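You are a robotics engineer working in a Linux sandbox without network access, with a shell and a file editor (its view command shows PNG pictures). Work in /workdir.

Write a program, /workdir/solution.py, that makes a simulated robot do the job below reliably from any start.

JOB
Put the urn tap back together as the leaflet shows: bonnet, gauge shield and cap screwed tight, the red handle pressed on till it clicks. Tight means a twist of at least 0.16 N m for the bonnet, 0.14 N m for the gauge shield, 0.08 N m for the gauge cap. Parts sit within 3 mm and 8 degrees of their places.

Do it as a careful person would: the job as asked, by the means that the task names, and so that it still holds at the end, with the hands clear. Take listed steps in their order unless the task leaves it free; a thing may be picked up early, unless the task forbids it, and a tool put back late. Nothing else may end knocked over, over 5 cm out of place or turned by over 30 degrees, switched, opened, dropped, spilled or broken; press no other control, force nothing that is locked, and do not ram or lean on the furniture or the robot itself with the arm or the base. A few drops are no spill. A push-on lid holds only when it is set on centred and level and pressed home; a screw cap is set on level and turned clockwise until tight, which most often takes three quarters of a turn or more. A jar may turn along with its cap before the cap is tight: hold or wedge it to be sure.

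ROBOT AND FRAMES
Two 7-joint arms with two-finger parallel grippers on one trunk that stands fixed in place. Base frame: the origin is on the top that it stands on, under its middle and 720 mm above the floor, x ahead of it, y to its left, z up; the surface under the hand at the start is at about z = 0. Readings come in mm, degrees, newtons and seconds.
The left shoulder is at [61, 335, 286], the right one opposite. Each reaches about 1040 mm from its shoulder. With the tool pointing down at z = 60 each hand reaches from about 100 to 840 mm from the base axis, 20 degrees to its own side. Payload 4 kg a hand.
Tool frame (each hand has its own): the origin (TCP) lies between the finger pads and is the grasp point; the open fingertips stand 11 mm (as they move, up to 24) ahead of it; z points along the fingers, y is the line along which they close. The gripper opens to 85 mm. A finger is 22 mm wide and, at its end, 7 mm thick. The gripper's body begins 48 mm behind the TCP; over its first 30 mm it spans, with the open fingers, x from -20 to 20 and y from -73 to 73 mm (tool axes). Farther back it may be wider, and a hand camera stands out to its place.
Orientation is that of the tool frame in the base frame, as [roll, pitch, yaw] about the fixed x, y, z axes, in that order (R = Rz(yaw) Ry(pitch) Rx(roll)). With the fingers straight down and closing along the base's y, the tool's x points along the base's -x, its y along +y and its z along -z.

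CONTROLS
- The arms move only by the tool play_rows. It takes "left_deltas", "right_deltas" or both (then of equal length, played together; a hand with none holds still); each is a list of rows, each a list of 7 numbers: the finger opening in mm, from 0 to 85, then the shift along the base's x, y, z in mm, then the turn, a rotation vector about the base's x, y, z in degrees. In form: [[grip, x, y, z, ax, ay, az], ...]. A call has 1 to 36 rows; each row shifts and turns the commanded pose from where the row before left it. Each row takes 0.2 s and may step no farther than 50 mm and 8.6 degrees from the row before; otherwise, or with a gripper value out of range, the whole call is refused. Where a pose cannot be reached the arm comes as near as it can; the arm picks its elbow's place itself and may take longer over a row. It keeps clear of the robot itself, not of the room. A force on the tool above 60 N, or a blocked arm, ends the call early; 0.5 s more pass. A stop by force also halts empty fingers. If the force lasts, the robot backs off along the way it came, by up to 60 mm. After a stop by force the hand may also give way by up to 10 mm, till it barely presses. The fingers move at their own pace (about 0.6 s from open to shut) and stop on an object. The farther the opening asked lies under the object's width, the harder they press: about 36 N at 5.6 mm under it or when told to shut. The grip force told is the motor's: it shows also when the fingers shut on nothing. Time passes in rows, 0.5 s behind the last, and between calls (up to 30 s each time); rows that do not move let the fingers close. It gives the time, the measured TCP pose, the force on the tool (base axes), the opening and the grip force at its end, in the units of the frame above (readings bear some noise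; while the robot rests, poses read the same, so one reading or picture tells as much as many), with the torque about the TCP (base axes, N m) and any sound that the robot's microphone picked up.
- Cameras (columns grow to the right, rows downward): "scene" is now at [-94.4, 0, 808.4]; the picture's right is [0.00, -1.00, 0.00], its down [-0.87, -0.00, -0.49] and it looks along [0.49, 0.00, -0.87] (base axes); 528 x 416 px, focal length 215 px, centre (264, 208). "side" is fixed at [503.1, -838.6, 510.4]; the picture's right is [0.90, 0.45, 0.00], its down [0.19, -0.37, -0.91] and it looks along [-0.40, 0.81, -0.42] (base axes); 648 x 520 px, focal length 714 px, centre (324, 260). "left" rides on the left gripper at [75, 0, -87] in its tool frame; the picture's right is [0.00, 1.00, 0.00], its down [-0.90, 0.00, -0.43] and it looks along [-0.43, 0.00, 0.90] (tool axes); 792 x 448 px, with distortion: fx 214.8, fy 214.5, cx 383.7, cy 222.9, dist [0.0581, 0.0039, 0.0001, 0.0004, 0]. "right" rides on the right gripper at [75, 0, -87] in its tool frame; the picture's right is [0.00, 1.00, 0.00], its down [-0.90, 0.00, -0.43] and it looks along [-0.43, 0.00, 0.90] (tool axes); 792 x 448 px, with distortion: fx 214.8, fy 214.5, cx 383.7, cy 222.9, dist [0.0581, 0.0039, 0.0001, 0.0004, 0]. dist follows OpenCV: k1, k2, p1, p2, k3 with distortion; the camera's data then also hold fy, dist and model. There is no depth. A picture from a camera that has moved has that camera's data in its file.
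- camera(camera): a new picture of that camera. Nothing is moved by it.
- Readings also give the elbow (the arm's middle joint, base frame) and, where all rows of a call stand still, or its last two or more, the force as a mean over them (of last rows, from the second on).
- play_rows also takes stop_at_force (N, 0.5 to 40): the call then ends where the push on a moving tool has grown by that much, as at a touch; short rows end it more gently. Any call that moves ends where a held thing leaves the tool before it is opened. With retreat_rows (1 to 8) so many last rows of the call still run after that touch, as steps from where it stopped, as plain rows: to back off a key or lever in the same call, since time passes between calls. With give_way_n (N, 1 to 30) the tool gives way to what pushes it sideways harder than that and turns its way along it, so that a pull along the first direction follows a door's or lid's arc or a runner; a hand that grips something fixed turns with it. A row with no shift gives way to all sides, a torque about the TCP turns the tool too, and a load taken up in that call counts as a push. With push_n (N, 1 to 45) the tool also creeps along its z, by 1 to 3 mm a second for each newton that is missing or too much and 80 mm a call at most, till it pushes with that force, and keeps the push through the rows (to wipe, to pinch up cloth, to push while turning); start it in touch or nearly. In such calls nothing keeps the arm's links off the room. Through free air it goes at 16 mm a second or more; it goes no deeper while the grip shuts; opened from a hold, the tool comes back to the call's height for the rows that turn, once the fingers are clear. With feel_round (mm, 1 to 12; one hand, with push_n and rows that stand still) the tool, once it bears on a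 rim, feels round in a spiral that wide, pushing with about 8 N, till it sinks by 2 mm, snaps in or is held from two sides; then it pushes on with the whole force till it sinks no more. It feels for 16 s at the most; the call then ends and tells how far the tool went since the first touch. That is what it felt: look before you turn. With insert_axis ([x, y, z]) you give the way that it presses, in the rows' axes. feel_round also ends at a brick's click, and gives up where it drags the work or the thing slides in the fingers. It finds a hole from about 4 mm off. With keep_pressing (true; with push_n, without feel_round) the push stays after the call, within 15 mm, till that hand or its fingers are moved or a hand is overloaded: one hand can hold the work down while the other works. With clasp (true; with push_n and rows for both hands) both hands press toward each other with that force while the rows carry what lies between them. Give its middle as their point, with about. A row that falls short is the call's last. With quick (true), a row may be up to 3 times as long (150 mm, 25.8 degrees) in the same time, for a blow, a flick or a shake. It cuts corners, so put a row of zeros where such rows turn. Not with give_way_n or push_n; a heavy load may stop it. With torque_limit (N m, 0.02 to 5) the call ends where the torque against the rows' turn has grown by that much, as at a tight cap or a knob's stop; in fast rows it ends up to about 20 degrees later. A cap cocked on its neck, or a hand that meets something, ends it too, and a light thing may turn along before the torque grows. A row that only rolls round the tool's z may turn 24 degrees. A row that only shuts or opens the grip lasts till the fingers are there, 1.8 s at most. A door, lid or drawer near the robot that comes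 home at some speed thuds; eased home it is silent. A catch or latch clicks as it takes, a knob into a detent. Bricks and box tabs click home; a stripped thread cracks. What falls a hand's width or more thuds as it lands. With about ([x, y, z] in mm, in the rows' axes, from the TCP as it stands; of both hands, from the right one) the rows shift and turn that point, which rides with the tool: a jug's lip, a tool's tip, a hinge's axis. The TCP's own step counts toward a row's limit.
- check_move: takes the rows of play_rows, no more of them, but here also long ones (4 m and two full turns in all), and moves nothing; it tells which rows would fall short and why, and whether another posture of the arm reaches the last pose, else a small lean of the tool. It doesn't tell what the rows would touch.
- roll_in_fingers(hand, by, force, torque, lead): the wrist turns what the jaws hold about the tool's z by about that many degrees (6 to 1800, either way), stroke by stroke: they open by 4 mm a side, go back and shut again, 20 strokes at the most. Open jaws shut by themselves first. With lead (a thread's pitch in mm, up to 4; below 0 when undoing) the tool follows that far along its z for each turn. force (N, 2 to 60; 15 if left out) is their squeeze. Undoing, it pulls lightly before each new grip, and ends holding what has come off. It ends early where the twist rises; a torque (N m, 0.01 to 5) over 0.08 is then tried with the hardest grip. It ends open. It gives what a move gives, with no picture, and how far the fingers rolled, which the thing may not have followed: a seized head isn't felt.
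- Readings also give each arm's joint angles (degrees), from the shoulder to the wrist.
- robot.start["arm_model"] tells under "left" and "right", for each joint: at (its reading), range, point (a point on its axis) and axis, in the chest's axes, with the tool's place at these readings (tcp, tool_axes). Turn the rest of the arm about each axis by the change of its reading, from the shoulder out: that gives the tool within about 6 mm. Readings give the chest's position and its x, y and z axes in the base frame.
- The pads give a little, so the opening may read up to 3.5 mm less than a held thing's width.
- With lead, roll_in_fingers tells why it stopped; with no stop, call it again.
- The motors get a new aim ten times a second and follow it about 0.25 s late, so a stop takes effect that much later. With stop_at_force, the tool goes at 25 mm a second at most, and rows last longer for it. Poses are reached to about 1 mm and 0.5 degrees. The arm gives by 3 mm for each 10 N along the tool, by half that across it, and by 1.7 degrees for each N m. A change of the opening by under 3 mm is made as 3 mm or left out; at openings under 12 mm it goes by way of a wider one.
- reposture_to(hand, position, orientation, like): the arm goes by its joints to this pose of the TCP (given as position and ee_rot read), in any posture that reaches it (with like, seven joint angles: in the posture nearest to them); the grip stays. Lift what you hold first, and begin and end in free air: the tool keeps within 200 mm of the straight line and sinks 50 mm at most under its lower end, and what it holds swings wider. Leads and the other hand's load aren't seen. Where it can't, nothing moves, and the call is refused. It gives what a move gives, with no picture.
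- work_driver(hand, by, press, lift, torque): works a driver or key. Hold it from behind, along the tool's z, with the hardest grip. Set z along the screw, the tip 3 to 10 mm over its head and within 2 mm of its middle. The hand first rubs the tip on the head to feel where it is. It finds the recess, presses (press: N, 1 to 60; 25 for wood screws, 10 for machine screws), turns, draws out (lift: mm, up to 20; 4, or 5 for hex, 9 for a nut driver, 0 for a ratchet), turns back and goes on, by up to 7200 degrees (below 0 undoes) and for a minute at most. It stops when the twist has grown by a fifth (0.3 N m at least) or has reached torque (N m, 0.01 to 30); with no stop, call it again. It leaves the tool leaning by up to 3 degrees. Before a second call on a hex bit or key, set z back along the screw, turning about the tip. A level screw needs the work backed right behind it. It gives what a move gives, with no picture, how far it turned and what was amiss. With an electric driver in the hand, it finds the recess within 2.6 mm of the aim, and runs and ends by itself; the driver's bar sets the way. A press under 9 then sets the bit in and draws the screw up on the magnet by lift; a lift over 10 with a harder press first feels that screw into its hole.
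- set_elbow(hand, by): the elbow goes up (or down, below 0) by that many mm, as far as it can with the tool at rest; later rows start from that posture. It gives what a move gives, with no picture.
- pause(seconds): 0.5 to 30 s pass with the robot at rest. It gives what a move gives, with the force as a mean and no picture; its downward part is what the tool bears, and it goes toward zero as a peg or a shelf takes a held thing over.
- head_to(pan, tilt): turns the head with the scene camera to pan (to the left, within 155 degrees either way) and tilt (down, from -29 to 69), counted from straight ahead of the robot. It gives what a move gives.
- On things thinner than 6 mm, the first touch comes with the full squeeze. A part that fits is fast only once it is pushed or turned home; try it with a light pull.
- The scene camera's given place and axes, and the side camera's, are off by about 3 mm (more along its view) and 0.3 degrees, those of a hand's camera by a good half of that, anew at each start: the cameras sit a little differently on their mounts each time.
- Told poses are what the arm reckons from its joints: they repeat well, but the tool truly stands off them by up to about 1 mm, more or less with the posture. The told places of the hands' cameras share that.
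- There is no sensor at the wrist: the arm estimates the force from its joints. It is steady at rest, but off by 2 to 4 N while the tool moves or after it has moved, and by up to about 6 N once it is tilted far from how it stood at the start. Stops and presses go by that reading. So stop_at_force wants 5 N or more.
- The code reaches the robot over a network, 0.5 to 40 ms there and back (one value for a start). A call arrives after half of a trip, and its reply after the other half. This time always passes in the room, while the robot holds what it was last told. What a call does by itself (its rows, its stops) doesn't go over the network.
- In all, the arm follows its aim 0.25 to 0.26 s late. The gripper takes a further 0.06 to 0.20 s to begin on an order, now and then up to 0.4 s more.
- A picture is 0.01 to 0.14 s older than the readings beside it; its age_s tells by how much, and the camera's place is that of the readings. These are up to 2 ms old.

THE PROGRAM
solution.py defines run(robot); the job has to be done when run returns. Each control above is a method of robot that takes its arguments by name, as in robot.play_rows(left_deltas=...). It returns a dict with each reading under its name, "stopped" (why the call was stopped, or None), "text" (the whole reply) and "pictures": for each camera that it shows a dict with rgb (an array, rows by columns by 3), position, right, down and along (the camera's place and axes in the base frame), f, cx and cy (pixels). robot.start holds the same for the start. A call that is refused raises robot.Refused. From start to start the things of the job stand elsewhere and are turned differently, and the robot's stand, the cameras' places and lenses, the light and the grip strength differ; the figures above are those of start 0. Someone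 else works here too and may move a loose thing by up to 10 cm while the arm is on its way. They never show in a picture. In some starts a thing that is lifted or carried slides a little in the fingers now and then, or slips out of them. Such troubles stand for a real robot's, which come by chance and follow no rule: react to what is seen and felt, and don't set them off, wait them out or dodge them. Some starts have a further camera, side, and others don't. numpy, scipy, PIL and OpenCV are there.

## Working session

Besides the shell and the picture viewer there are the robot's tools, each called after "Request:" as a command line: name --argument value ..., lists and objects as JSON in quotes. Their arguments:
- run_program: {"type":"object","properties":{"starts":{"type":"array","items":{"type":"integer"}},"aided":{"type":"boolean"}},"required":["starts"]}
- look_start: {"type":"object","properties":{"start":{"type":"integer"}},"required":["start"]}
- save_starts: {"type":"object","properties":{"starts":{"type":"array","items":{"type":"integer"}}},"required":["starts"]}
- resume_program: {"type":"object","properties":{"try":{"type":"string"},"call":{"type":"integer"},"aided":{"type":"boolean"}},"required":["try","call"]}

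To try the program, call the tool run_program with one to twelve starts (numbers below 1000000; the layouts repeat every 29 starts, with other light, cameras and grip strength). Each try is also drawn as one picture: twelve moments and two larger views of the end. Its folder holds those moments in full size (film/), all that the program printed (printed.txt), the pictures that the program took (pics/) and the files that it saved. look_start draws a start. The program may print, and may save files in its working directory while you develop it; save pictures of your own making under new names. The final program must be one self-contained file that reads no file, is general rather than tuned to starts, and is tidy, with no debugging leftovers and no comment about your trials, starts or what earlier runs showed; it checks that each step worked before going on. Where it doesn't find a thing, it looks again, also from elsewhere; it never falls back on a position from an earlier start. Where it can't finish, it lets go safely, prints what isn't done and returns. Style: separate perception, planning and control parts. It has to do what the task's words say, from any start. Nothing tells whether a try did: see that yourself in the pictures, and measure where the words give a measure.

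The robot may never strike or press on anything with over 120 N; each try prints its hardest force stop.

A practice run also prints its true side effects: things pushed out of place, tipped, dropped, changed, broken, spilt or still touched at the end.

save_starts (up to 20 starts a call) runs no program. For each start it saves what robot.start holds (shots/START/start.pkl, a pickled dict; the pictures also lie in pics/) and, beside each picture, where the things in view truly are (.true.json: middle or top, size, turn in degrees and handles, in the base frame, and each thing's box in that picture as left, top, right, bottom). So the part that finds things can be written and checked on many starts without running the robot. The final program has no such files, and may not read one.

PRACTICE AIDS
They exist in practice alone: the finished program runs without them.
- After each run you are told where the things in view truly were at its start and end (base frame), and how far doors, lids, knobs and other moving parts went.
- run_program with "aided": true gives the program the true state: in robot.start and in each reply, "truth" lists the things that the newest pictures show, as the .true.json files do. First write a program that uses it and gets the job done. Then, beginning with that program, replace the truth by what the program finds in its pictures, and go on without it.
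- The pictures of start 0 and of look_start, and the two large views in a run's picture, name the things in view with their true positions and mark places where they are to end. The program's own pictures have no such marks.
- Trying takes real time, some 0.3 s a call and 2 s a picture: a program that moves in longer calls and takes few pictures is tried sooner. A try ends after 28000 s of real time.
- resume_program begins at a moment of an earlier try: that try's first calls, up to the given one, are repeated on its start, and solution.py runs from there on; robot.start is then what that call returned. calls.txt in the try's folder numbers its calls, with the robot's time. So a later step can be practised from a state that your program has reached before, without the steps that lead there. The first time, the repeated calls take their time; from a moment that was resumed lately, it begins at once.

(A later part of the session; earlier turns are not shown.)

```bash
cd /workdir; cat > tab.py <<'E'
import json,glob,pickle,os
names=['seat cup','valve stem','valve spring','bonnet','tap handle','gauge seal','sight tube','gauge shield','gauge cap','leaflet']
for s in range(29):
    if not os.path.exists(f'shots/{s}'): continue
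    T={}
    other=set()
    for f in glob.glob(f'shots/{s}/pics/*.true.json'):
        for t in json.load(open(f))['things']:
            if t['name'] in names: T[t['name']]=t
            else: other.add(t['name'])
    d=pickle.load(open(f'shots/{s}/start.pkl','rb'))
    print('==',s,list(d['pictures']),d['left_position'],d['left_ee_rot'],d['right_position'],d['right_ee_rot'],d['chest position'],d['head pan, tilt'],other)
    for n in names:
        if n in T:
            t=T[n];print('   ',n,t['centre'],t['size'],t['yaw'],t['tilt'],t['foot_top_z'])
E
python3 tab.py
```

```text
== 0 ['scene', 'right', 'left', 'side'] [535.7, 91.9, 309.3] [180.0, 0.1, -179.9] [349.2, -299.3, 362.0] [180.0, 0.0, 180.0] [0.0, -0.1, 285.8] [0.0, 60.9] {'wash jet', 'spacer bush'}
    seat cup [189.0, -318.0, 11.0] [21.0, 21.0, 22.0] 25.0 0 [0.0, 22.0]
    valve stem [200.0, 214.0, 26.0] [16.0, 16.0, 52.0] -23.0 0 [0.0, 53.0]
    valve spring [101.0, -91.0, 8.0] [15.0, 15.0, 16.0] -131.0 0 [0.0, 16.0]
    bonnet [179.0, -99.0, 21.0] [41.0, 41.0, 41.0] -130.0 0 [0.0, 41.0]
    tap handle [218.0, 79.0, 9.0] [21.0, 20.0, 50.0] 73.0 99 [-5.0, 23.0]
    gauge seal [194.0, -164.0, 4.0] [14.0, 14.0, 8.0] -141.0 0 [0.0, 8.0]
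    sight tube [284.0, 138.0, 54.0] [14.0, 14.0, 100.0] -91.0 0 [4.0, 104.0]
    gauge shield [403.0, 322.0, 14.0] [32.0, 32.0, 96.0] -158.0 93 [-4.0, 32.0]
    gauge cap [247.0, -179.0, 8.0] [32.0, 32.0, 15.0] 151.0 0 [0.0, 15.0]
    leaflet [489.0, -24.0, 133.0] [420.0, 193.0, 265.0] -91.0 0 [0.0, 265.0]
== 1 ['scene', 'right', 'left', 'side'] [357.8, 116.2, 370.1] [-180.0, 0.0, -179.9] [373.1, -268.7, 317.8] [-180.0, 0.0, -179.9] [0.1, -0.0, 285.6] [17.6, 65.7] {'thrust washer', 'wash jet', 'spacer bush'}
    seat cup [139.0, -278.0, 11.0] [21.0, 21.0, 22.0] 48.0 0 [0.0, 22.0]
    valve stem [287.0, 371.0, 26.0] [16.0, 16.0, 52.0] -9.0 0 [0.0, 53.0]
    valve spring [188.0, -254.0, 8.0] [15.0, 15.0, 16.0] -48.0 0 [0.0, 16.0]
    bonnet [168.0, 145.0, 21.0] [41.0, 41.0, 41.0] 90.0 0 [0.0, 41.0]
    tap handle [143.0, 291.0, 9.0] [21.0, 20.0, 50.0] -16.0 99 [-5.0, 23.0]
    gauge seal [108.0, -183.0, 4.0] [14.0, 14.0, 8.0] -5.0 0 [0.0, 8.0]
    sight tube [269.0, 217.0, 54.0] [14.0, 14.0, 100.0] -83.0 0 [4.0, 104.0]
    gauge shield [66.0, 89.0, 14.0] [32.0, 32.0, 96.0] 133.0 93 [-4.0, 32.0]
    gauge cap [291.0, -220.0, 8.0] [32.0, 32.0, 15.0] 3.0 0 [0.0, 15.0]
    leaflet [452.0, 6.0, 133.0] [420.0, 193.0, 265.0] -93.0 0 [0.0, 265.0]
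== 2 ['scene', 'right', 'left', 'side'] [458.4, 35.6, 385.2] [180.0, 0.0, -180.0] [381.6, -498.1, 340.1] [-179.9, 0.1, -180.0] [0.0, 0.0, 285.9] [14.8, 67.7] {'wash jet', 'spacer bush', 'thrust washer'}
    seat cup [215.0, -286.0, 11.0] [21.0, 21.0, 22.0] -13.0 0 [0.0, 22.0]
    valve stem [50.0, 244.0, 26.0] [16.0, 16.0, 52.0] 76.0 0 [0.0, 53.0]
    valve spring [46.0, -108.0, 8.0] [15.0, 15.0, 16.0] 123.0 0 [0.0, 16.0]
    bonnet [96.0, -35.0, 21.0] [41.0, 41.0, 41.0] 92.0 0 [0.0, 41.0]
    tap handle [137.0, 74.0, 9.0] [21.0, 20.0, 50.0] 117.0 99 [-5.0, 23.0]
    gauge seal [229.0, -237.0, 4.0] [14.0, 14.0, 8.0] 96.0 0 [0.0, 8.0]
    sight tube [199.0, 159.0, 54.0] [14.0, 14.0, 100.0] -61.0 0 [4.0, 104.0]
    gauge shield [263.0, 309.0, 14.0] [32.0, 32.0, 96.0] -37.0 93 [-4.0, 32.0]
    gauge cap [120.0, -195.0, 8.0] [32.0, 32.0, 15.0] 96.0 0 [0.0, 15.0]
    leaflet [506.0, -710.0, 133.0] [420.0, 193.0, 265.0] -91.0 0 [0.0, 265.0]
== 3 ['scene', 'right', 'left', 'side'] [459.7, 10.8, 384.9] [180.0, 0.0, -180.0] [390.5, -513.9, 363.1] [-179.9, 0.0, -179.8] [0.1, -0.1, 285.9] [1.0, 62.0] {'wash jet', 'spacer bush', 'thrust washer'}
    seat cup [171.0, -274.0, 11.0] [21.0, 21.0, 22.0] 87.0 0 [0.0, 22.0]
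    valve stem [176.0, 183.0, 26.0] [16.0, 16.0, 52.0] -158.0 0 [0.0, 53.0]
    valve spring [135.0, -222.0, 8.0] [15.0, 15.0, 16.0] -135.0 0 [0.0, 16.0]
    bonnet [122.0, 235.0, 21.0] [41.0, 41.0, 41.0] -122.0 0 [0.0, 41.0]
    tap handle [134.0, 112.0, 9.0] [21.0, 20.0, 50.0] -129.0 99 [-5.0, 23.0]
    gauge seal [342.0, -315.0, 4.0] [14.0, 14.0, 8.0] 152.0 0 [0.0, 8.0]
    sight tube [254.0, 126.0, 54.0] [14.0, 14.0, 100.0] -94.0 0 [4.0, 104.0]
    gauge shield [95.0, 51.0, 14.0] [32.0, 32.0, 96.0] 140.0 93 [-4.0, 32.0]
    gauge cap [82.0, -142.0, 8.0] [32.0, 32.0, 15.0] -160.0 0 [0.0, 15.0]
    leaflet [506.0, -710.0, 133.0] [420.0, 193.0, 265.0] -91.0 0 [0.0, 265.0]
== 4 ['scene', 'right', 'left', 'side'] [543.2, 10.9, 324.5] [180.0, 0.0, -180.0] [428.8, -411.7, 329.4] [180.0, 0.0, -179.9] [-0.0, -0.1, 285.8] [-4.9, 59.4] {'thrust washer', 'wash jet', 'spacer bush'}
    seat cup [154.0, -350.0, 11.0] [21.0, 21.0, 22.0] -117.0 0 [0.0, 22.0]
    valve stem [140.0, 186.0, 26.0] [16.0, 16.0, 52.0] 105.0 0 [0.0, 53.0]
    valve spring [330.0, -289.0, 8.0] [15.0, 15.0, 16.0] 108.0 0 [0.0, 16.0]
    bonnet [228.0, 294.0, 21.0] [41.0, 41.0, 41.0] 49.0 0 [0.0, 41.0]
    tap handle [335.0, 226.0, 9.0] [21.0, 20.0, 50.0] -40.0 99 [-5.0, 23.0]
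    gauge seal [147.0, -197.0, 4.0] [14.0, 14.0, 8.0] -110.0 0 [0.0, 8.0]
    sight tube [239.0, 111.0, 54.0] [14.0, 14.0, 100.0] -77.0 0 [4.0, 104.0]
    gauge shield [181.0, 39.0, 14.0] [32.0, 32.0, 96.0] 87.0 93 [-4.0, 32.0]
    gauge cap [125.0, -86.0, 8.0] [32.0, 32.0, 15.0] 122.0 0 [0.0, 15.0]
    leaflet [453.0, -59.0, 133.0] [420.0, 193.0, 265.0] -91.0 0 [0.0, 265.0]
== 5 ['scene', 'right', 'left', 'side'] [432.7, 156.1, 308.4] [180.0, 0.0, -180.0] [414.6, -199.4, 343.6] [180.0, 0.0, -180.0] [-0.0, -0.0, 285.8] [5.9, 68.8] {'draining block', 'thrust washer', 'wash jet', 'spacer bush'}
    seat cup [87.0, 5.0, 11.0] [21.0, 21.0, 22.0] 155.0 0 [0.0, 22.0]
    valve stem [292.0, 305.0, 26.0] [16.0, 16.0, 52.0] 44.0 0 [0.0, 53.0]
    valve spring [132.0, -141.0, 8.0] [15.0, 15.0, 16.0] -18.0 0 [0.0, 16.0]
    bonnet [153.0, 155.0, 21.0] [41.0, 41.0, 41.0] 139.0 0 [0.0, 41.0]
    tap handle [83.0, 202.0, 9.0] [21.0, 20.0, 50.0] -11.0 99 [-5.0, 23.0]
    gauge seal [140.0, 55.0, 4.0] [14.0, 14.0, 8.0] -134.0 0 [0.0, 8.0]
    sight tube [255.0, 156.0, 54.0] [14.0, 14.0, 100.0] -99.0 0 [4.0, 104.0]
    gauge shield [196.0, 281.0, 14.0] [32.0, 32.0, 96.0] -45.0 93 [-4.0, 32.0]
    gauge cap [338.0, -247.0, 8.0] [32.0, 32.0, 15.0] 19.0 0 [0.0, 15.0]
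    leaflet [453.0, 11.0, 133.0] [420.0, 193.0, 265.0] -91.0 0 [0.0, 265.0]
== 6 ['scene', 'right', 'left', 'side'] [427.9, 168.2, 357.9] [180.0, 0.0, 180.0] [404.3, -218.7, 369.1] [179.7, 0.0, 180.0] [0.2, -0.0, 285.8] [-5.5, 64.5] {'draining block', 'thrust washer', 'wash jet', 'spacer bush'}
    seat cup [61.0, -127.0, 11.0] [21.0, 21.0, 22.0] 77.0 0 [0.0, 22.0]
    valve stem [181.0, 155.0, 26.0] [16.0, 16.0, 52.0] 26.0 0 [0.0, 53.0]
    valve spring [150.0, -183.0, 8.0] [15.0, 15.0, 16.0] -127.0 0 [0.0, 16.0]
    bonnet [83.0, 71.0, 21.0] [41.0, 41.0, 41.0] -40.0 0 [0.0, 41.0]
    tap handle [108.0, 229.0, 9.0] [21.0, 20.0, 50.0] 64.0 99 [-5.0, 23.0]
    gauge seal [302.0, -302.0, 4.0] [14.0, 14.0, 8.0] -96.0 0 [0.0, 8.0]
    sight tube [260.0, 171.0, 54.0] [14.0, 14.0, 100.0] -110.0 0 [4.0, 104.0]
    gauge shield [255.0, 321.0, 14.0] [32.0, 32.0, 96.0] 51.0 93 [-4.0, 32.0]
    gauge cap [213.0, -195.0, 8.0] [32.0, 32.0, 15.0] -145.0 0 [0.0, 15.0]
    leaflet [453.0, 11.0, 133.0] [420.0, 193.0, 265.0] -91.0 0 [0.0, 265.0]
== 7 ['scene', 'right', 'left', 'side'] [543.1, -8.6, 314.0] [-180.0, 0.0, -180.0] [372.3, -396.1, 320.0] [-179.9, 0.1, -180.0] [0.1, -0.1, 285.8] [-4.2, 70.9] {'thrust washer', 'wash jet', 'spacer bush'}
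    seat cup [141.0, -188.0, 11.0] [21.0, 21.0, 22.0] -163.0 0 [0.0, 22.0]
    valve stem [104.0, -127.0, 26.0] [16.0, 16.0, 52.0] 105.0 0 [0.0, 53.0]
    valve spring [305.0, -290.0, 8.0] [15.0, 15.0, 16.0] 43.0 0 [0.0, 16.0]
    bonnet [356.0, 200.0, 21.0] [41.0, 41.0, 41.0] 63.0 0 [0.0, 41.0]
    tap handle [184.0, 133.0, 9.0] [21.0, 20.0, 50.0] 179.0 99 [-5.0, 23.0]
    gauge seal [266.0, -320.0, 4.0] [14.0, 14.0, 8.0] -133.0 0 [0.0, 8.0]
    sight tube [291.0, 144.0, 54.0] [14.0, 14.0, 100.0] -64.0 0 [4.0, 104.0]
    gauge shield [33.0, 173.0, 14.0] [32.0, 32.0, 96.0] 110.0 93 [-4.0, 32.0]
    gauge cap [128.0, -266.0, 8.0] [32.0, 32.0, 15.0] -104.0 0 [0.0, 15.0]
    leaflet [454.0, -76.0, 133.0] [420.0, 193.0, 265.0] -91.0 0 [0.0, 265.0]
== 8 ['scene', 'right', 'left', 'side'] [425.5, 174.5, 339.0] [-180.0, 0.0, -179.9] [332.2, -176.6, 369.9] [-180.0, 0.0, -179.9] [0.1, -0.1, 285.9] [14.3, 67.3] {'draining block', 'wash jet', 'spacer bush'}
    seat cup [362.0, -236.0, 11.0] [21.0, 21.0, 22.0] 43.0 0 [0.0, 22.0]
    valve stem [83.0, 130.0, 26.0] [16.0, 16.0, 52.0] 34.0 0 [0.0, 53.0]
    valve spring [175.0, 0.0, 8.0] [15.0, 15.0, 16.0] 9.0 0 [0.0, 16.0]
    bonnet [152.0, 246.0, 21.0] [41.0, 41.0, 41.0] 136.0 0 [0.0, 41.0]
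    tap handle [121.0, 83.0, 9.0] [21.0, 20.0, 50.0] -94.0 99 [-5.0, 23.0]
    gauge seal [258.0, -68.0, 4.0] [14.0, 14.0, 8.0] 37.0 0 [0.0, 8.0]
    sight tube [290.0, 200.0, 54.0] [14.0, 14.0, 100.0] -111.0 0 [4.0, 104.0]
    gauge shield [265.0, 358.0, 14.0] [32.0, 32.0, 96.0] -165.0 93 [-4.0, 32.0]
    gauge cap [267.0, -149.0, 8.0] [32.0, 32.0, 15.0] -145.0 0 [0.0, 15.0]
    leaflet [489.0, 47.0, 133.0] [420.0, 193.0, 265.0] -91.0 0 [0.0, 265.0]
== 9 ['scene', 'right', 'left', 'side'] [403.2, 456.3, 311.1] [180.0, 0.0, -179.9] [376.1, 22.0, 304.5] [179.9, 0.1, 179.9] [-0.1, 0.0, 285.8] [22.6, 65.4] {'draining block', 'folded blue t-shirt', 'wash jet', 'spacer bush'}
    seat cup [36.0, -74.0, 11.0] [21.0, 21.0, 22.0] -20.0 0 [0.0, 22.0]
    valve stem [345.0, 351.0, 26.0] [16.0, 16.0, 52.0] -81.0 0 [0.0, 53.0]
    valve spring [124.0, -24.0, 8.0] [15.0, 15.0, 16.0] -24.0 0 [0.0, 16.0]
    bonnet [68.0, 83.0, 21.0] [41.0, 41.0, 41.0] 2.0 0 [0.0, 41.0]
    tap handle [252.0, 424.0, 9.0] [21.0, 20.0, 50.0] 62.0 99 [-5.0, 23.0]
    gauge seal [154.0, -164.0, 4.0] [14.0, 14.0, 8.0] 172.0 0 [0.0, 8.0]
    sight tube [236.0, 254.0, 54.0] [14.0, 14.0, 100.0] -101.0 0 [4.0, 104.0]
    gauge shield [136.0, 202.0, 14.0] [32.0, 32.0, 96.0] 81.0 93 [-4.0, 32.0]
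    gauge cap [72.0, -200.0, 8.0] [32.0, 32.0, 15.0] -164.0 0 [0.0, 15.0]
    leaflet [453.0, 82.0, 133.0] [420.0, 193.0, 265.0] -91.0 0 [0.0, 265.0]
== 10 ['scene', 'right', 'left', 'side'] [543.1, 17.7, 306.8] [-180.0, 0.0, -179.9] [462.9, -434.5, 305.5] [180.0, 0.1, -179.8] [0.1, -0.1, 285.7] [-6.5, 67.4] {'thrust washer', 'wash jet', 'spacer bush'}
    seat cup [135.0, -162.0, 11.0] [21.0, 21.0, 22.0] -109.0 0 [0.0, 22.0]
    valve stem [216.0, 188.0, 7.0] [16.0, 16.0, 52.0] 56.0 97 [-5.0, 19.0]
    valve spring [327.0, -353.0, 8.0] [15.0, 15.0, 16.0] 127.0 0 [0.0, 16.0]
    bonnet [134.0, 136.0, 21.0] [41.0, 41.0, 41.0] 118.0 0 [0.0, 41.0]
    tap handle [33.0, 154.0, 9.0] [21.0, 20.0, 50.0] -143.0 99 [-5.0, 23.0]
    gauge seal [240.0, -297.0, 4.0] [14.0, 14.0, 8.0] -110.0 0 [0.0, 8.0]
    sight tube [285.0, 128.0, 54.0] [14.0, 14.0, 100.0] -88.0 0 [4.0, 104.0]
    gauge shield [121.0, 21.0, 14.0] [32.0, 32.0, 96.0] 133.0 93 [-4.0, 32.0]
    gauge cap [198.0, -183.0, 8.0] [32.0, 32.0, 15.0] 4.0 0 [0.0, 15.0]
    leaflet [506.0, -710.0, 133.0] [420.0, 193.0, 265.0] -91.0 0 [0.0, 265.0]
== 11 ['scene', 'right', 'left', 'side'] [510.2, 371.8, 321.8] [179.9, 0.1, -180.0] [438.7, -139.8, 313.2] [-179.9, 0.1, -180.0] [-0.1, -0.0, 286.0] [16.6, 65.6] {'draining block', 'thrust washer', 'wash jet', 'spacer bush'}
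    seat cup [97.0, 53.0, 11.0] [21.0, 21.0, 22.0] -41.0 0 [0.0, 22.0]
    valve stem [61.0, 158.0, 26.0] [16.0, 16.0, 52.0] -12.0 0 [0.0, 53.0]
    valve spring [91.0, -112.0, 8.0] [15.0, 15.0, 16.0] 96.0 0 [0.0, 16.0]
    bonnet [166.0, 139.0, 21.0] [41.0, 41.0, 41.0] -40.0 0 [0.0, 41.0]
    tap handle [340.0, 274.0, 9.0] [21.0, 20.0, 50.0] 117.0 99 [-5.0, 23.0]
    gauge seal [283.0, -262.0, 4.0] [14.0, 14.0, 8.0] -175.0 0 [0.0, 8.0]
    sight tube [263.0, 167.0, 54.0] [14.0, 14.0, 100.0] -103.0 0 [4.0, 104.0]
    gauge shield [194.0, 323.0, 14.0] [32.0, 32.0, 96.0] -137.0 93 [-4.0, 32.0]
    gauge cap [254.0, -174.0, 8.0] [32.0, 32.0, 15.0] -128.0 0 [0.0, 15.0]
    leaflet [446.0, 1.0, 133.0] [420.0, 193.0, 265.0] -93.0 0 [0.0, 265.0]
== 12 ['scene', 'right', 'left', 'side'] [401.6, 223.4, 283.4] [-180.0, -0.1, -179.9] [440.7, -130.1, 300.6] [180.0, 0.0, -179.9] [0.1, 0.1, 285.7] [15.3, 67.4] {'draining block', 'thrust washer', 'wash jet', 'spacer bush'}
    seat cup [138.0, -130.0, 11.0] [21.0, 21.0, 22.0] -77.0 0 [0.0, 22.0]
    valve stem [356.0, 450.0, 26.0] [16.0, 16.0, 52.0] -38.0 0 [0.0, 53.0]
    valve spring [287.0, -160.0, 8.0] [15.0, 15.0, 16.0] 149.0 0 [0.0, 16.0]
    bonnet [109.0, 4.0, 21.0] [41.0, 41.0, 41.0] -168.0 0 [0.0, 41.0]
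    tap handle [160.0, 375.0, 9.0] [21.0, 20.0, 50.0] 63.0 99 [-5.0, 23.0]
    gauge seal [218.0, 185.0, 4.0] [14.0, 14.0, 8.0] -39.0 0 [0.0, 8.0]
    sight tube [250.0, 269.0, 54.0] [14.0, 14.0, 100.0] -75.0 0 [4.0, 104.0]
    gauge shield [380.0, 340.0, 14.0] [32.0, 32.0, 96.0] -60.0 93 [-4.0, 32.0]
    gauge cap [315.0, -198.0, 8.0] [32.0, 32.0, 15.0] 146.0 0 [0.0, 15.0]
    leaflet [477.0, 22.0, 133.0] [420.0, 193.0, 265.0] -89.0 0 [0.0, 265.0]
== 13 ['scene', 'right', 'left', 'side'] [459.5, 18.2, 384.9] [-180.0, 0.0, -179.9] [361.3, -284.4, 373.8] [-180.0, 0.0, -179.9] [-0.1, 0.0, 285.8] [8.9, 68.8] {'thrust washer', 'wash jet', 'spacer bush'}
    seat cup [186.0, 52.0, 11.0] [21.0, 21.0, 22.0] 18.0 0 [0.0, 22.0]
    valve stem [165.0, 129.0, 26.0] [16.0, 16.0, 52.0] 152.0 0 [0.0, 53.0]
    valve spring [25.0, -151.0, 8.0] [15.0, 15.0, 16.0] -156.0 0 [0.0, 16.0]
    bonnet [116.0, -1.0, 21.0] [41.0, 41.0, 41.0] -62.0 0 [0.0, 41.0]
    tap handle [100.0, -85.0, 9.0] [21.0, 20.0, 50.0] 87.0 99 [-5.0, 23.0]
    gauge seal [135.0, -121.0, 4.0] [14.0, 14.0, 8.0] -29.0 0 [0.0, 8.0]
    sight tube [268.0, 138.0, 54.0] [14.0, 14.0, 100.0] -123.0 0 [4.0, 104.0]
    gauge shield [153.0, 237.0, 14.0] [32.0, 32.0, 96.0] -72.0 93 [-4.0, 32.0]
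    gauge cap [206.0, -258.0, 8.0] [32.0, 32.0, 15.0] -126.0 0 [0.0, 15.0]
    leaflet [453.0, -59.0, 133.0] [420.0, 193.0, 265.0] -91.0 0 [0.0, 265.0]
== 14 ['scene', 'right', 'left', 'side'] [456.2, -57.3, 385.3] [-180.0, 0.0, 180.0] [413.9, -470.8, 368.2] [180.0, 0.0, 180.0] [-0.1, -0.1, 285.9] [0.4, 61.3] {'wash jet', 'spacer bush', 'thrust washer'}
    seat cup [181.0, -235.0, 11.0] [21.0, 21.0, 22.0] 41.0 0 [0.0, 22.0]
    valve stem [437.0, 236.0, 26.0] [16.0, 16.0, 52.0] 137.0 0 [0.0, 53.0]
    valve spring [213.0, -293.0, 8.0] [15.0, 15.0, 16.0] 91.0 0 [0.0, 16.0]
    bonnet [246.0, 276.0, 21.0] [41.0, 41.0, 41.0] -94.0 0 [0.0, 41.0]
    tap handle [111.0, -56.0, 9.0] [21.0, 20.0, 50.0] 151.0 99 [-5.0, 23.0]
    gauge seal [288.0, -327.0, 4.0] [14.0, 14.0, 8.0] 72.0 0 [0.0, 8.0]
    sight tube [290.0, 125.0, 54.0] [14.0, 14.0, 100.0] -79.0 0 [4.0, 104.0]
    gauge shield [97.0, 89.0, 14.0] [32.0, 32.0, 96.0] -171.0 93 [-4.0, 32.0]
    gauge cap [144.0, -289.0, 8.0] [32.0, 32.0, 15.0] -53.0 0 [0.0, 15.0]
    leaflet [505.0, -710.0, 133.0] [420.0, 193.0, 265.0] -91.0 0 [0.0, 265.0]
== 16 ['scene', 'right', 'left', 'side'] [439.8, 135.8, 349.8] [-180.0, 0.1, -179.9] [419.8, -186.3, 367.4] [-179.9, -0.1, -179.7] [-0.0, -0.1, 285.8] [5.3, 66.5] {'draining block', 'thrust washer', 'wash jet', 'spacer bush'}
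    seat cup [183.0, -184.0, 11.0] [21.0, 21.0, 22.0] 89.0 0 [0.0, 22.0]
    valve stem [125.0, 64.0, 26.0] [16.0, 16.0, 52.0] -142.0 0 [0.0, 53.0]
    valve spring [153.0, -124.0, 8.0] [15.0, 15.0, 16.0] -86.0 0 [0.0, 16.0]
    bonnet [368.0, 301.0, 21.0] [41.0, 41.0, 41.0] 81.0 0 [0.0, 41.0]
    tap handle [190.0, 293.0, 9.0] [21.0, 20.0, 50.0] 72.0 99 [-5.0, 23.0]
    gauge seal [246.0, 130.0, 4.0] [14.0, 14.0, 8.0] 135.0 0 [0.0, 8.0]
    sight tube [316.0, 149.0, 54.0] [14.0, 14.0, 100.0] -79.0 0 [4.0, 104.0]
    gauge shield [104.0, 175.0, 14.0] [32.0, 32.0, 96.0] -144.0 93 [-4.0, 32.0]
    gauge cap [157.0, -254.0, 8.0] [32.0, 32.0, 15.0] -60.0 0 [0.0, 15.0]
    leaflet [489.0, -26.0, 133.0] [420.0, 193.0, 265.0] -90.0 0 [0.0, 265.0]
== 17 ['scene', 'right', 'left', 'side'] [480.6, 254.4, 299.9] [-180.0, 0.1, -179.9] [422.2, -182.3, 318.5] [180.0, 0.1, -179.9] [0.1, 0.0, 286.0] [-10.5, 68.8] {'draining block', 'thrust washer', 'wash jet', 'spacer bush'}
    seat cup [164.0, -121.0, 11.0] [21.0, 21.0, 22.0] 14.0 0 [0.0, 22.0]
    valve stem [185.0, 280.0, 26.0] [16.0, 16.0, 52.0] 79.0 0 [0.0, 53.0]
    valve spring [185.0, 19.0, 8.0] [15.0, 15.0, 16.0] 138.0 0 [0.0, 16.0]
    bonnet [91.0, -50.0, 21.0] [41.0, 41.0, 41.0] 54.0 0 [0.0, 41.0]
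    tap handle [250.0, 139.0, 9.0] [21.0, 20.0, 50.0] -43.0 99 [-5.0, 23.0]
    gauge seal [158.0, -9.0, 4.0] [14.0, 14.0, 8.0] -3.0 0 [0.0, 8.0]
    sight tube [321.0, 188.0, 54.0] [14.0, 14.0, 100.0] -70.0 0 [4.0, 104.0]
    gauge shield [96.0, 154.0, 14.0] [32.0, 32.0, 96.0] -84.0 93 [-4.0, 32.0]
    gauge cap [163.0, -217.0, 8.0] [32.0, 32.0, 15.0] -1.0 0 [0.0, 15.0]
    leaflet [490.0, -25.0, 133.0] [420.0, 193.0, 265.0] -91.0 0 [0.0, 265.0]
== 18 ['scene', 'right', 'left', 'side'] [370.4, 67.6, 376.2] [-179.9, 0.0, -179.9] [383.3, -255.0, 340.5] [179.9, 0.0, 180.0] [0.1, -0.0, 285.8] [8.9, 66.0] {'thrust washer', 'wash jet', 'spacer bush'}
    seat cup [222.0, -151.0, 11.0] [21.0, 21.0, 22.0] -53.0 0 [0.0, 22.0]
    valve stem [350.0, 339.0, 26.0] [16.0, 16.0, 52.0] 122.0 0 [0.0, 53.0]
    valve spring [135.0, -169.0, 8.0] [15.0, 15.0, 16.0] 122.0 0 [0.0, 16.0]
    bonnet [173.0, 102.0, 21.0] [41.0, 41.0, 41.0] 49.0 0 [0.0, 41.0]
    tap handle [218.0, 152.0, 9.0] [21.0, 20.0, 50.0] -102.0 99 [-5.0, 23.0]
    gauge seal [188.0, -196.0, 4.0] [14.0, 14.0, 8.0] -52.0 0 [0.0, 8.0]
    sight tube [299.0, 203.0, 54.0] [14.0, 14.0, 100.0] -89.0 0 [4.0, 104.0]
    gauge shield [211.0, 320.0, 14.0] [32.0, 32.0, 96.0] -36.0 93 [-4.0, 32.0]
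    gauge cap [292.0, -239.0, 8.0] [32.0, 32.0, 15.0] 96.0 0 [0.0, 15.0]
    leaflet [453.0, 12.0, 133.0] [420.0, 193.0, 265.0] -91.0 0 [0.0, 265.0]
== 19 ['scene', 'right', 'left', 'side'] [541.5, 38.6, 306.3] [179.9, -0.1, -180.0] [424.2, -340.1, 284.4] [-180.0, 0.1, 180.0] [-0.1, -0.2, 285.6] [-5.6, 66.7] {'thrust washer', 'wash jet', 'spacer bush'}
    seat cup [308.0, -330.0, 11.0] [21.0, 21.0, 22.0] -153.0 0 [0.0, 22.0]
    valve stem [182.0, 215.0, 26.0] [16.0, 16.0, 52.0] 91.0 0 [0.0, 53.0]
    valve spring [77.0, -143.0, 8.0] [15.0, 15.0, 16.0] -152.0 0 [0.0, 16.0]
    bonnet [105.0, 201.0, 21.0] [41.0, 41.0, 41.0] -174.0 0 [0.0, 41.0]
    tap handle [288.0, 259.0, 9.0] [21.0, 20.0, 50.0] -58.0 99 [-5.0, 23.0]
    gauge seal [105.0, -83.0, 4.0] [14.0, 14.0, 8.0] 121.0 0 [0.0, 8.0]
    sight tube [292.0, 118.0, 54.0] [14.0, 14.0, 100.0] -91.0 0 [4.0, 104.0]
    gauge shield [124.0, 2.0, 14.0] [32.0, 32.0, 96.0] 43.0 93 [-4.0, 32.0]
    gauge cap [182.0, -180.0, 8.0] [32.0, 32.0, 15.0] 78.0 0 [0.0, 15.0]
    leaflet [451.0, -65.0, 133.0] [420.0, 193.0, 265.0] -93.0 0 [0.0, 265.0]
== 20 ['scene', 'right', 'left', 'side'] [436.8, 143.0, 297.2] [-180.0, 0.0, -180.0] [459.8, -290.0, 343.1] [179.9, 0.1, 180.0] [-0.0, 0.1, 286.0] [23.4, 66.6] {'draining block', 'thrust washer', 'wash jet', 'spacer bush'}
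    seat cup [172.0, -94.0, 11.0] [21.0, 21.0, 22.0] -126.0 0 [0.0, 22.0]
    valve stem [191.0, 313.0, 26.0] [16.0, 16.0, 52.0] -45.0 0 [0.0, 53.0]
    valve spring [181.0, -186.0, 8.0] [15.0, 15.0, 16.0] -108.0 0 [0.0, 16.0]
    bonnet [395.0, 291.0, 21.0] [41.0, 41.0, 41.0] -23.0 0 [0.0, 41.0]
    tap handle [346.0, 202.0, 9.0] [21.0, 20.0, 50.0] 96.0 99 [-5.0, 23.0]
    gauge seal [118.0, -61.0, 4.0] [14.0, 14.0, 8.0] -25.0 0 [0.0, 8.0]
    sight tube [267.0, 113.0, 54.0] [14.0, 14.0, 100.0] -107.0 0 [4.0, 104.0]
    gauge shield [126.0, 180.0, 14.0] [32.0, 32.0, 96.0] 159.0 93 [-4.0, 32.0]
    gauge cap [103.0, -127.0, 8.0] [32.0, 32.0, 15.0] 14.0 0 [0.0, 15.0]
    leaflet [480.0, -44.0, 133.0] [420.0, 193.0, 265.0] -90.0 0 [0.0, 265.0]
== 21 ['scene', 'right', 'left', 'side'] [399.7, 227.2, 339.0] [180.0, 0.0, -179.9] [366.9, -83.5, 335.1] [-180.0, 0.0, -180.0] [0.0, -0.2, 285.8] [9.0, 67.1] {'draining block'}
    seat cup [126.0, 103.0, 11.0] [21.0, 21.0, 22.0] 56.0 0 [0.0, 22.0]
    valve stem [95.0, 149.0, 26.0] [16.0, 16.0, 52.0] -137.0 0 [0.0, 53.0]
    valve spring [212.0, -227.0, 8.0] [15.0, 15.0, 16.0] -175.0 0 [0.0, 16.0]
    bonnet [167.0, 175.0, 21.0] [41.0, 41.0, 41.0] -121.0 0 [0.0, 41.0]
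    tap handle [370.0, 238.0, 9.0] [21.0, 20.0, 50.0] -138.0 99 [-5.0, 23.0]
    gauge seal [89.0, -128.0, 4.0] [14.0, 14.0, 8.0] -31.0 0 [0.0, 8.0]
    sight tube [292.0, 118.0, 54.0] [14.0, 14.0, 100.0] -91.0 0 [4.0, 104.0]
    gauge shield [116.0, 27.0, 14.0] [32.0, 32.0, 96.0] 138.0 93 [-4.0, 32.0]
    gauge cap [102.0, -30.0, 8.0] [32.0, 32.0, 15.0] 136.0 0 [0.0, 15.0]
    leaflet [442.0, -70.0, 133.0] [420.0, 193.0, 265.0] -93.0 0 [0.0, 265.0]
== 22 ['scene', 'right', 'left', 'side'] [536.5, 88.4, 293.0] [-180.0, 0.1, -179.9] [349.3, -298.7, 378.7] [179.9, 0.0, -180.0] [-0.0, 0.0, 285.8] [5.8, 65.4] {'thrust washer', 'wash jet', 'spacer bush'}
    seat cup [78.0, -44.0, 11.0] [21.0, 21.0, 22.0] -104.0 0 [0.0, 22.0]
    valve stem [309.0, 268.0, 26.0] [16.0, 16.0, 52.0] 2.0 0 [0.0, 53.0]
    valve spring [240.0, -172.0, 8.0] [15.0, 15.0, 16.0] -8.0 0 [0.0, 16.0]
    bonnet [65.0, -138.0, 21.0] [41.0, 41.0, 41.0] 176.0 0 [0.0, 41.0]
    tap handle [105.0, 47.0, 9.0] [21.0, 20.0, 50.0] 169.0 99 [-5.0, 23.0]
    gauge seal [106.0, -88.0, 4.0] [14.0, 14.0, 8.0] -166.0 0 [0.0, 8.0]
    sight tube [127.0, 167.0, 54.0] [14.0, 14.0, 100.0] -90.0 0 [4.0, 104.0]
    gauge shield [258.0, 332.0, 14.0] [32.0, 32.0, 96.0] 159.0 93 [-4.0, 32.0]
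    gauge cap [157.0, -259.0, 8.0] [32.0, 32.0, 15.0] -11.0 0 [0.0, 15.0]
    leaflet [453.0, 12.0, 133.0] [420.0, 193.0, 265.0] -91.0 0 [0.0, 265.0]
== 23 ['scene', 'right', 'left', 'side'] [457.7, 44.8, 385.7] [-179.9, 0.0, -179.8] [392.9, -446.1, 361.4] [-179.9, 0.2, -180.0] [-0.1, 0.2, 285.8] [-2.2, 67.6] {'thrust washer', 'wash jet', 'spacer bush'}
    seat cup [85.0, -194.0, 11.0] [21.0, 21.0, 22.0] 152.0 0 [0.0, 22.0]
    valve stem [128.0, -37.0, 26.0] [16.0, 16.0, 52.0] -127.0 0 [0.0, 53.0]
    valve spring [219.0, -217.0, 8.0] [15.0, 15.0, 16.0] -5.0 0 [0.0, 16.0]
    bonnet [120.0, -110.0, 21.0] [41.0, 41.0, 41.0] -90.0 0 [0.0, 41.0]
    tap handle [57.0, 185.0, 9.0] [21.0, 20.0, 50.0] -43.0 99 [-5.0, 23.0]
    gauge seal [195.0, -183.0, 4.0] [14.0, 14.0, 8.0] 112.0 0 [0.0, 8.0]
    sight tube [260.0, 152.0, 54.0] [14.0, 14.0, 100.0] -83.0 0 [4.0, 104.0]
    gauge shield [98.0, 89.0, 14.0] [32.0, 32.0, 96.0] -69.0 93 [-4.0, 32.0]
    gauge cap [271.0, -284.0, 8.0] [32.0, 32.0, 15.0] -1.0 0 [0.0, 15.0]
    leaflet [453.0, -62.0, 133.0] [420.0, 193.0, 265.0] -91.0 0 [0.0, 265.0]
== 24 ['scene', 'right', 'left', 'side'] [366.5, 454.9, 367.5] [180.0, 0.0, -180.0] [376.3, 1.1, 281.5] [180.0, 0.0, 180.0] [-0.1, 0.1, 285.9] [51.8, 68.8] {'draining block', 'thrust washer', 'wash jet', 'spacer bush'}
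    seat cup [132.0, -18.0, 11.0] [21.0, 21.0, 22.0] 145.0 0 [0.0, 22.0]
    valve stem [39.0, 246.0, 26.0] [16.0, 16.0, 52.0] 163.0 0 [0.0, 53.0]
    valve spring [131.0, 40.0, 8.0] [15.0, 15.0, 16.0] -137.0 0 [0.0, 16.0]
    bonnet [-13.0, 210.0, 21.0] [41.0, 41.0, 41.0] 166.0 0 [0.0, 41.0]
    tap handle [306.0, 489.0, 9.0] [21.0, 20.0, 50.0] 15.0 99 [-5.0, 23.0]
    gauge seal [66.0, -25.0, 4.0] [14.0, 14.0, 8.0] -141.0 0 [0.0, 8.0]
    sight tube [191.0, 346.0, 54.0] [14.0, 14.0, 100.0] -77.0 0 [4.0, 104.0]
    gauge shield [-6.0, 434.0, 14.0] [32.0, 32.0, 96.0] -93.0 93 [-4.0, 32.0]
    gauge cap [197.0, -50.0, 8.0] [32.0, 32.0, 15.0] 136.0 0 [0.0, 15.0]
    leaflet [383.0, 139.0, 133.0] [420.0, 193.0, 265.0] -91.0 0 [0.0, 265.0]
== 25 ['scene', 'right', 'left', 'side'] [359.7, 110.5, 368.7] [-180.0, 0.0, 180.0] [453.9, -299.6, 283.6] [180.0, 0.1, -180.0] [0.1, 0.1, 285.8] [-1.8, 68.8] {'draining block', 'thrust washer', 'wash jet', 'spacer bush'}
    seat cup [148.0, -108.0, 11.0] [21.0, 21.0, 22.0] 139.0 0 [0.0, 22.0]
    valve stem [372.0, 216.0, 26.0] [16.0, 16.0, 52.0] -170.0 0 [0.0, 53.0]
    valve spring [87.0, -64.0, 8.0] [15.0, 15.0, 16.0] 99.0 0 [0.0, 16.0]
    bonnet [121.0, 166.0, 21.0] [41.0, 41.0, 41.0] -19.0 0 [0.0, 41.0]
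    tap handle [204.0, 206.0, 9.0] [21.0, 20.0, 50.0] 131.0 99 [-5.0, 23.0]
    gauge seal [388.0, -356.0, 4.0] [14.0, 14.0, 8.0] -162.0 0 [0.0, 8.0]
    sight tube [229.0, 73.0, 54.0] [14.0, 14.0, 100.0] -106.0 0 [4.0, 104.0]
    gauge shield [42.0, 212.0, 14.0] [32.0, 32.0, 96.0] 35.0 93 [-4.0, 32.0]
    gauge cap [99.0, -168.0, 8.0] [32.0, 32.0, 15.0] -90.0 0 [0.0, 15.0]
    leaflet [453.0, -59.0, 133.0] [420.0, 193.0, 265.0] -91.0 0 [0.0, 265.0]
== 26 ['scene', 'right', 'left', 'side'] [459.3, 18.5, 371.1] [-180.0, 0.0, 180.0] [334.3, -316.0, 371.0] [-179.9, 0.0, -180.0] [-0.0, -0.0, 285.7] [-1.1, 67.9] {'wash jet', 'spacer bush'}
    seat cup [200.0, -289.0, 11.0] [21.0, 21.0, 22.0] -51.0 0 [0.0, 22.0]
    valve stem [226.0, 245.0, 26.0] [16.0, 16.0, 52.0] 48.0 0 [0.0, 53.0]
    valve spring [99.0, -187.0, 8.0] [15.0, 15.0, 16.0] 159.0 0 [0.0, 16.0]
    bonnet [36.0, 190.0, 21.0] [41.0, 41.0, 41.0] 87.0 0 [0.0, 41.0]
    tap handle [143.0, 209.0, 9.0] [21.0, 20.0, 50.0] -166.0 99 [-5.0, 23.0]
    gauge seal [116.0, -145.0, 4.0] [14.0, 14.0, 8.0] -73.0 0 [0.0, 8.0]
    sight tube [253.0, 94.0, 54.0] [14.0, 14.0, 100.0] -107.0 0 [4.0, 104.0]
    gauge shield [121.0, 106.0, 14.0] [32.0, 32.0, 96.0] 160.0 93 [-4.0, 32.0]
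    gauge cap [81.0, -239.0, 8.0] [32.0, 32.0, 15.0] -174.0 0 [0.0, 15.0]
    leaflet [449.0, -87.0, 133.0] [420.0, 193.0, 265.0] -87.0 0 [0.0, 265.0]
== 27 ['scene', 'right', 'left', 'side'] [493.6, 227.1, 319.6] [180.0, 0.0, -180.0] [363.1, -98.3, 344.2] [-180.0, 0.0, -180.0] [0.1, 0.0, 285.8] [-3.2, 68.8] {'draining block', 'wash jet', 'spacer bush'}
    seat cup [83.0, -217.0, 11.0] [21.0, 21.0, 22.0] -13.0 0 [0.0, 22.0]
    valve stem [198.0, 184.0, 26.0] [16.0, 16.0, 52.0] 14.0 0 [0.0, 53.0]
    valve spring [197.0, -146.0, 8.0] [15.0, 15.0, 16.0] 160.0 0 [0.0, 16.0]
    bonnet [146.0, -71.0, 21.0] [41.0, 41.0, 41.0] 52.0 0 [0.0, 41.0]
    tap handle [34.0, 142.0, 9.0] [21.0, 20.0, 50.0] 9.0 99 [-5.0, 23.0]
    gauge seal [100.0, 6.0, 4.0] [14.0, 14.0, 8.0] -39.0 0 [0.0, 8.0]
    sight tube [241.0, 224.0, 54.0] [14.0, 14.0, 100.0] -79.0 0 [4.0, 104.0]
    gauge shield [352.0, 313.0, 14.0] [32.0, 32.0, 96.0] -47.0 93 [-4.0, 32.0]
    gauge cap [147.0, 86.0, 8.0] [32.0, 32.0, 15.0] -41.0 0 [0.0, 15.0]
    leaflet [453.0, 12.0, 133.0] [420.0, 193.0, 265.0] -91.0 0 [0.0, 265.0]
== 28 ['scene', 'right', 'left', 'side'] [475.4, 262.7, 349.4] [179.9, 0.0, -180.0] [432.2, -155.6, 283.2] [180.0, 0.0, -179.9] [0.1, 0.1, 286.0] [2.3, 68.8] {'draining block', 'thrust washer', 'wash jet', 'spacer bush'}
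    seat cup [140.0, -121.0, 11.0] [21.0, 21.0, 22.0] -159.0 0 [0.0, 22.0]
    valve stem [198.0, 305.0, 26.0] [16.0, 16.0, 52.0] -138.0 0 [0.0, 53.0]
    valve spring [103.0, -27.0, 8.0] [15.0, 15.0, 16.0] -2.0 0 [0.0, 16.0]
    bonnet [335.0, 359.0, 21.0] [41.0, 41.0, 41.0] -36.0 0 [0.0, 41.0]
    tap handle [55.0, 160.0, 9.0] [21.0, 20.0, 50.0] 167.0 99 [-5.0, 23.0]
    gauge seal [186.0, -204.0, 4.0] [14.0, 14.0, 8.0] -51.0 0 [0.0, 8.0]
    sight tube [291.0, 192.0, 54.0] [14.0, 14.0, 100.0] -79.0 0 [4.0, 104.0]
    gauge shield [138.0, 84.0, 14.0] [32.0, 32.0, 96.0] 150.0 93 [-4.0, 32.0]
    gauge cap [278.0, -190.0, 8.0] [32.0, 32.0, 15.0] -141.0 0 [0.0, 15.0]
    leaflet [453.0, 12.0, 133.0] [420.0, 193.0, 265.0] -91.0 0 [0.0, 265.0]
```

```bash
cd /workdir; mkdir -p v; cat > sheet.py <<'E'
import cv2,sys,numpy as np,pickle
def sheet(ims,cols,out):
    h=max(i.shape[0] for i in ims);w=max(i.shape[1] for i in ims)
    rows=(len(ims)+cols-1)//cols
    S=np.zeros((rows*h,cols*w,3),np.uint8)
    for k,i in enumerate(ims):
        S[k//cols*h:k//cols*h+i.shape[0],k%cols*w:k%cols*w+i.shape[1]]=i
    cv2.imwrite(out,S)
if __name__=='__main__':
    sheet([cv2.imread(f'shots/{s}/pics/000_scene.png') for s in (1,2,3,9,10,24)],3,'v/a.png')
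    sheet([cv2.imread(f'shots/{s}/pics/000_side.png') for s in (1,2,3,9,10,24)],3,'v/b.png')
E
python3 sheet.py
```

```text
(no output)
```

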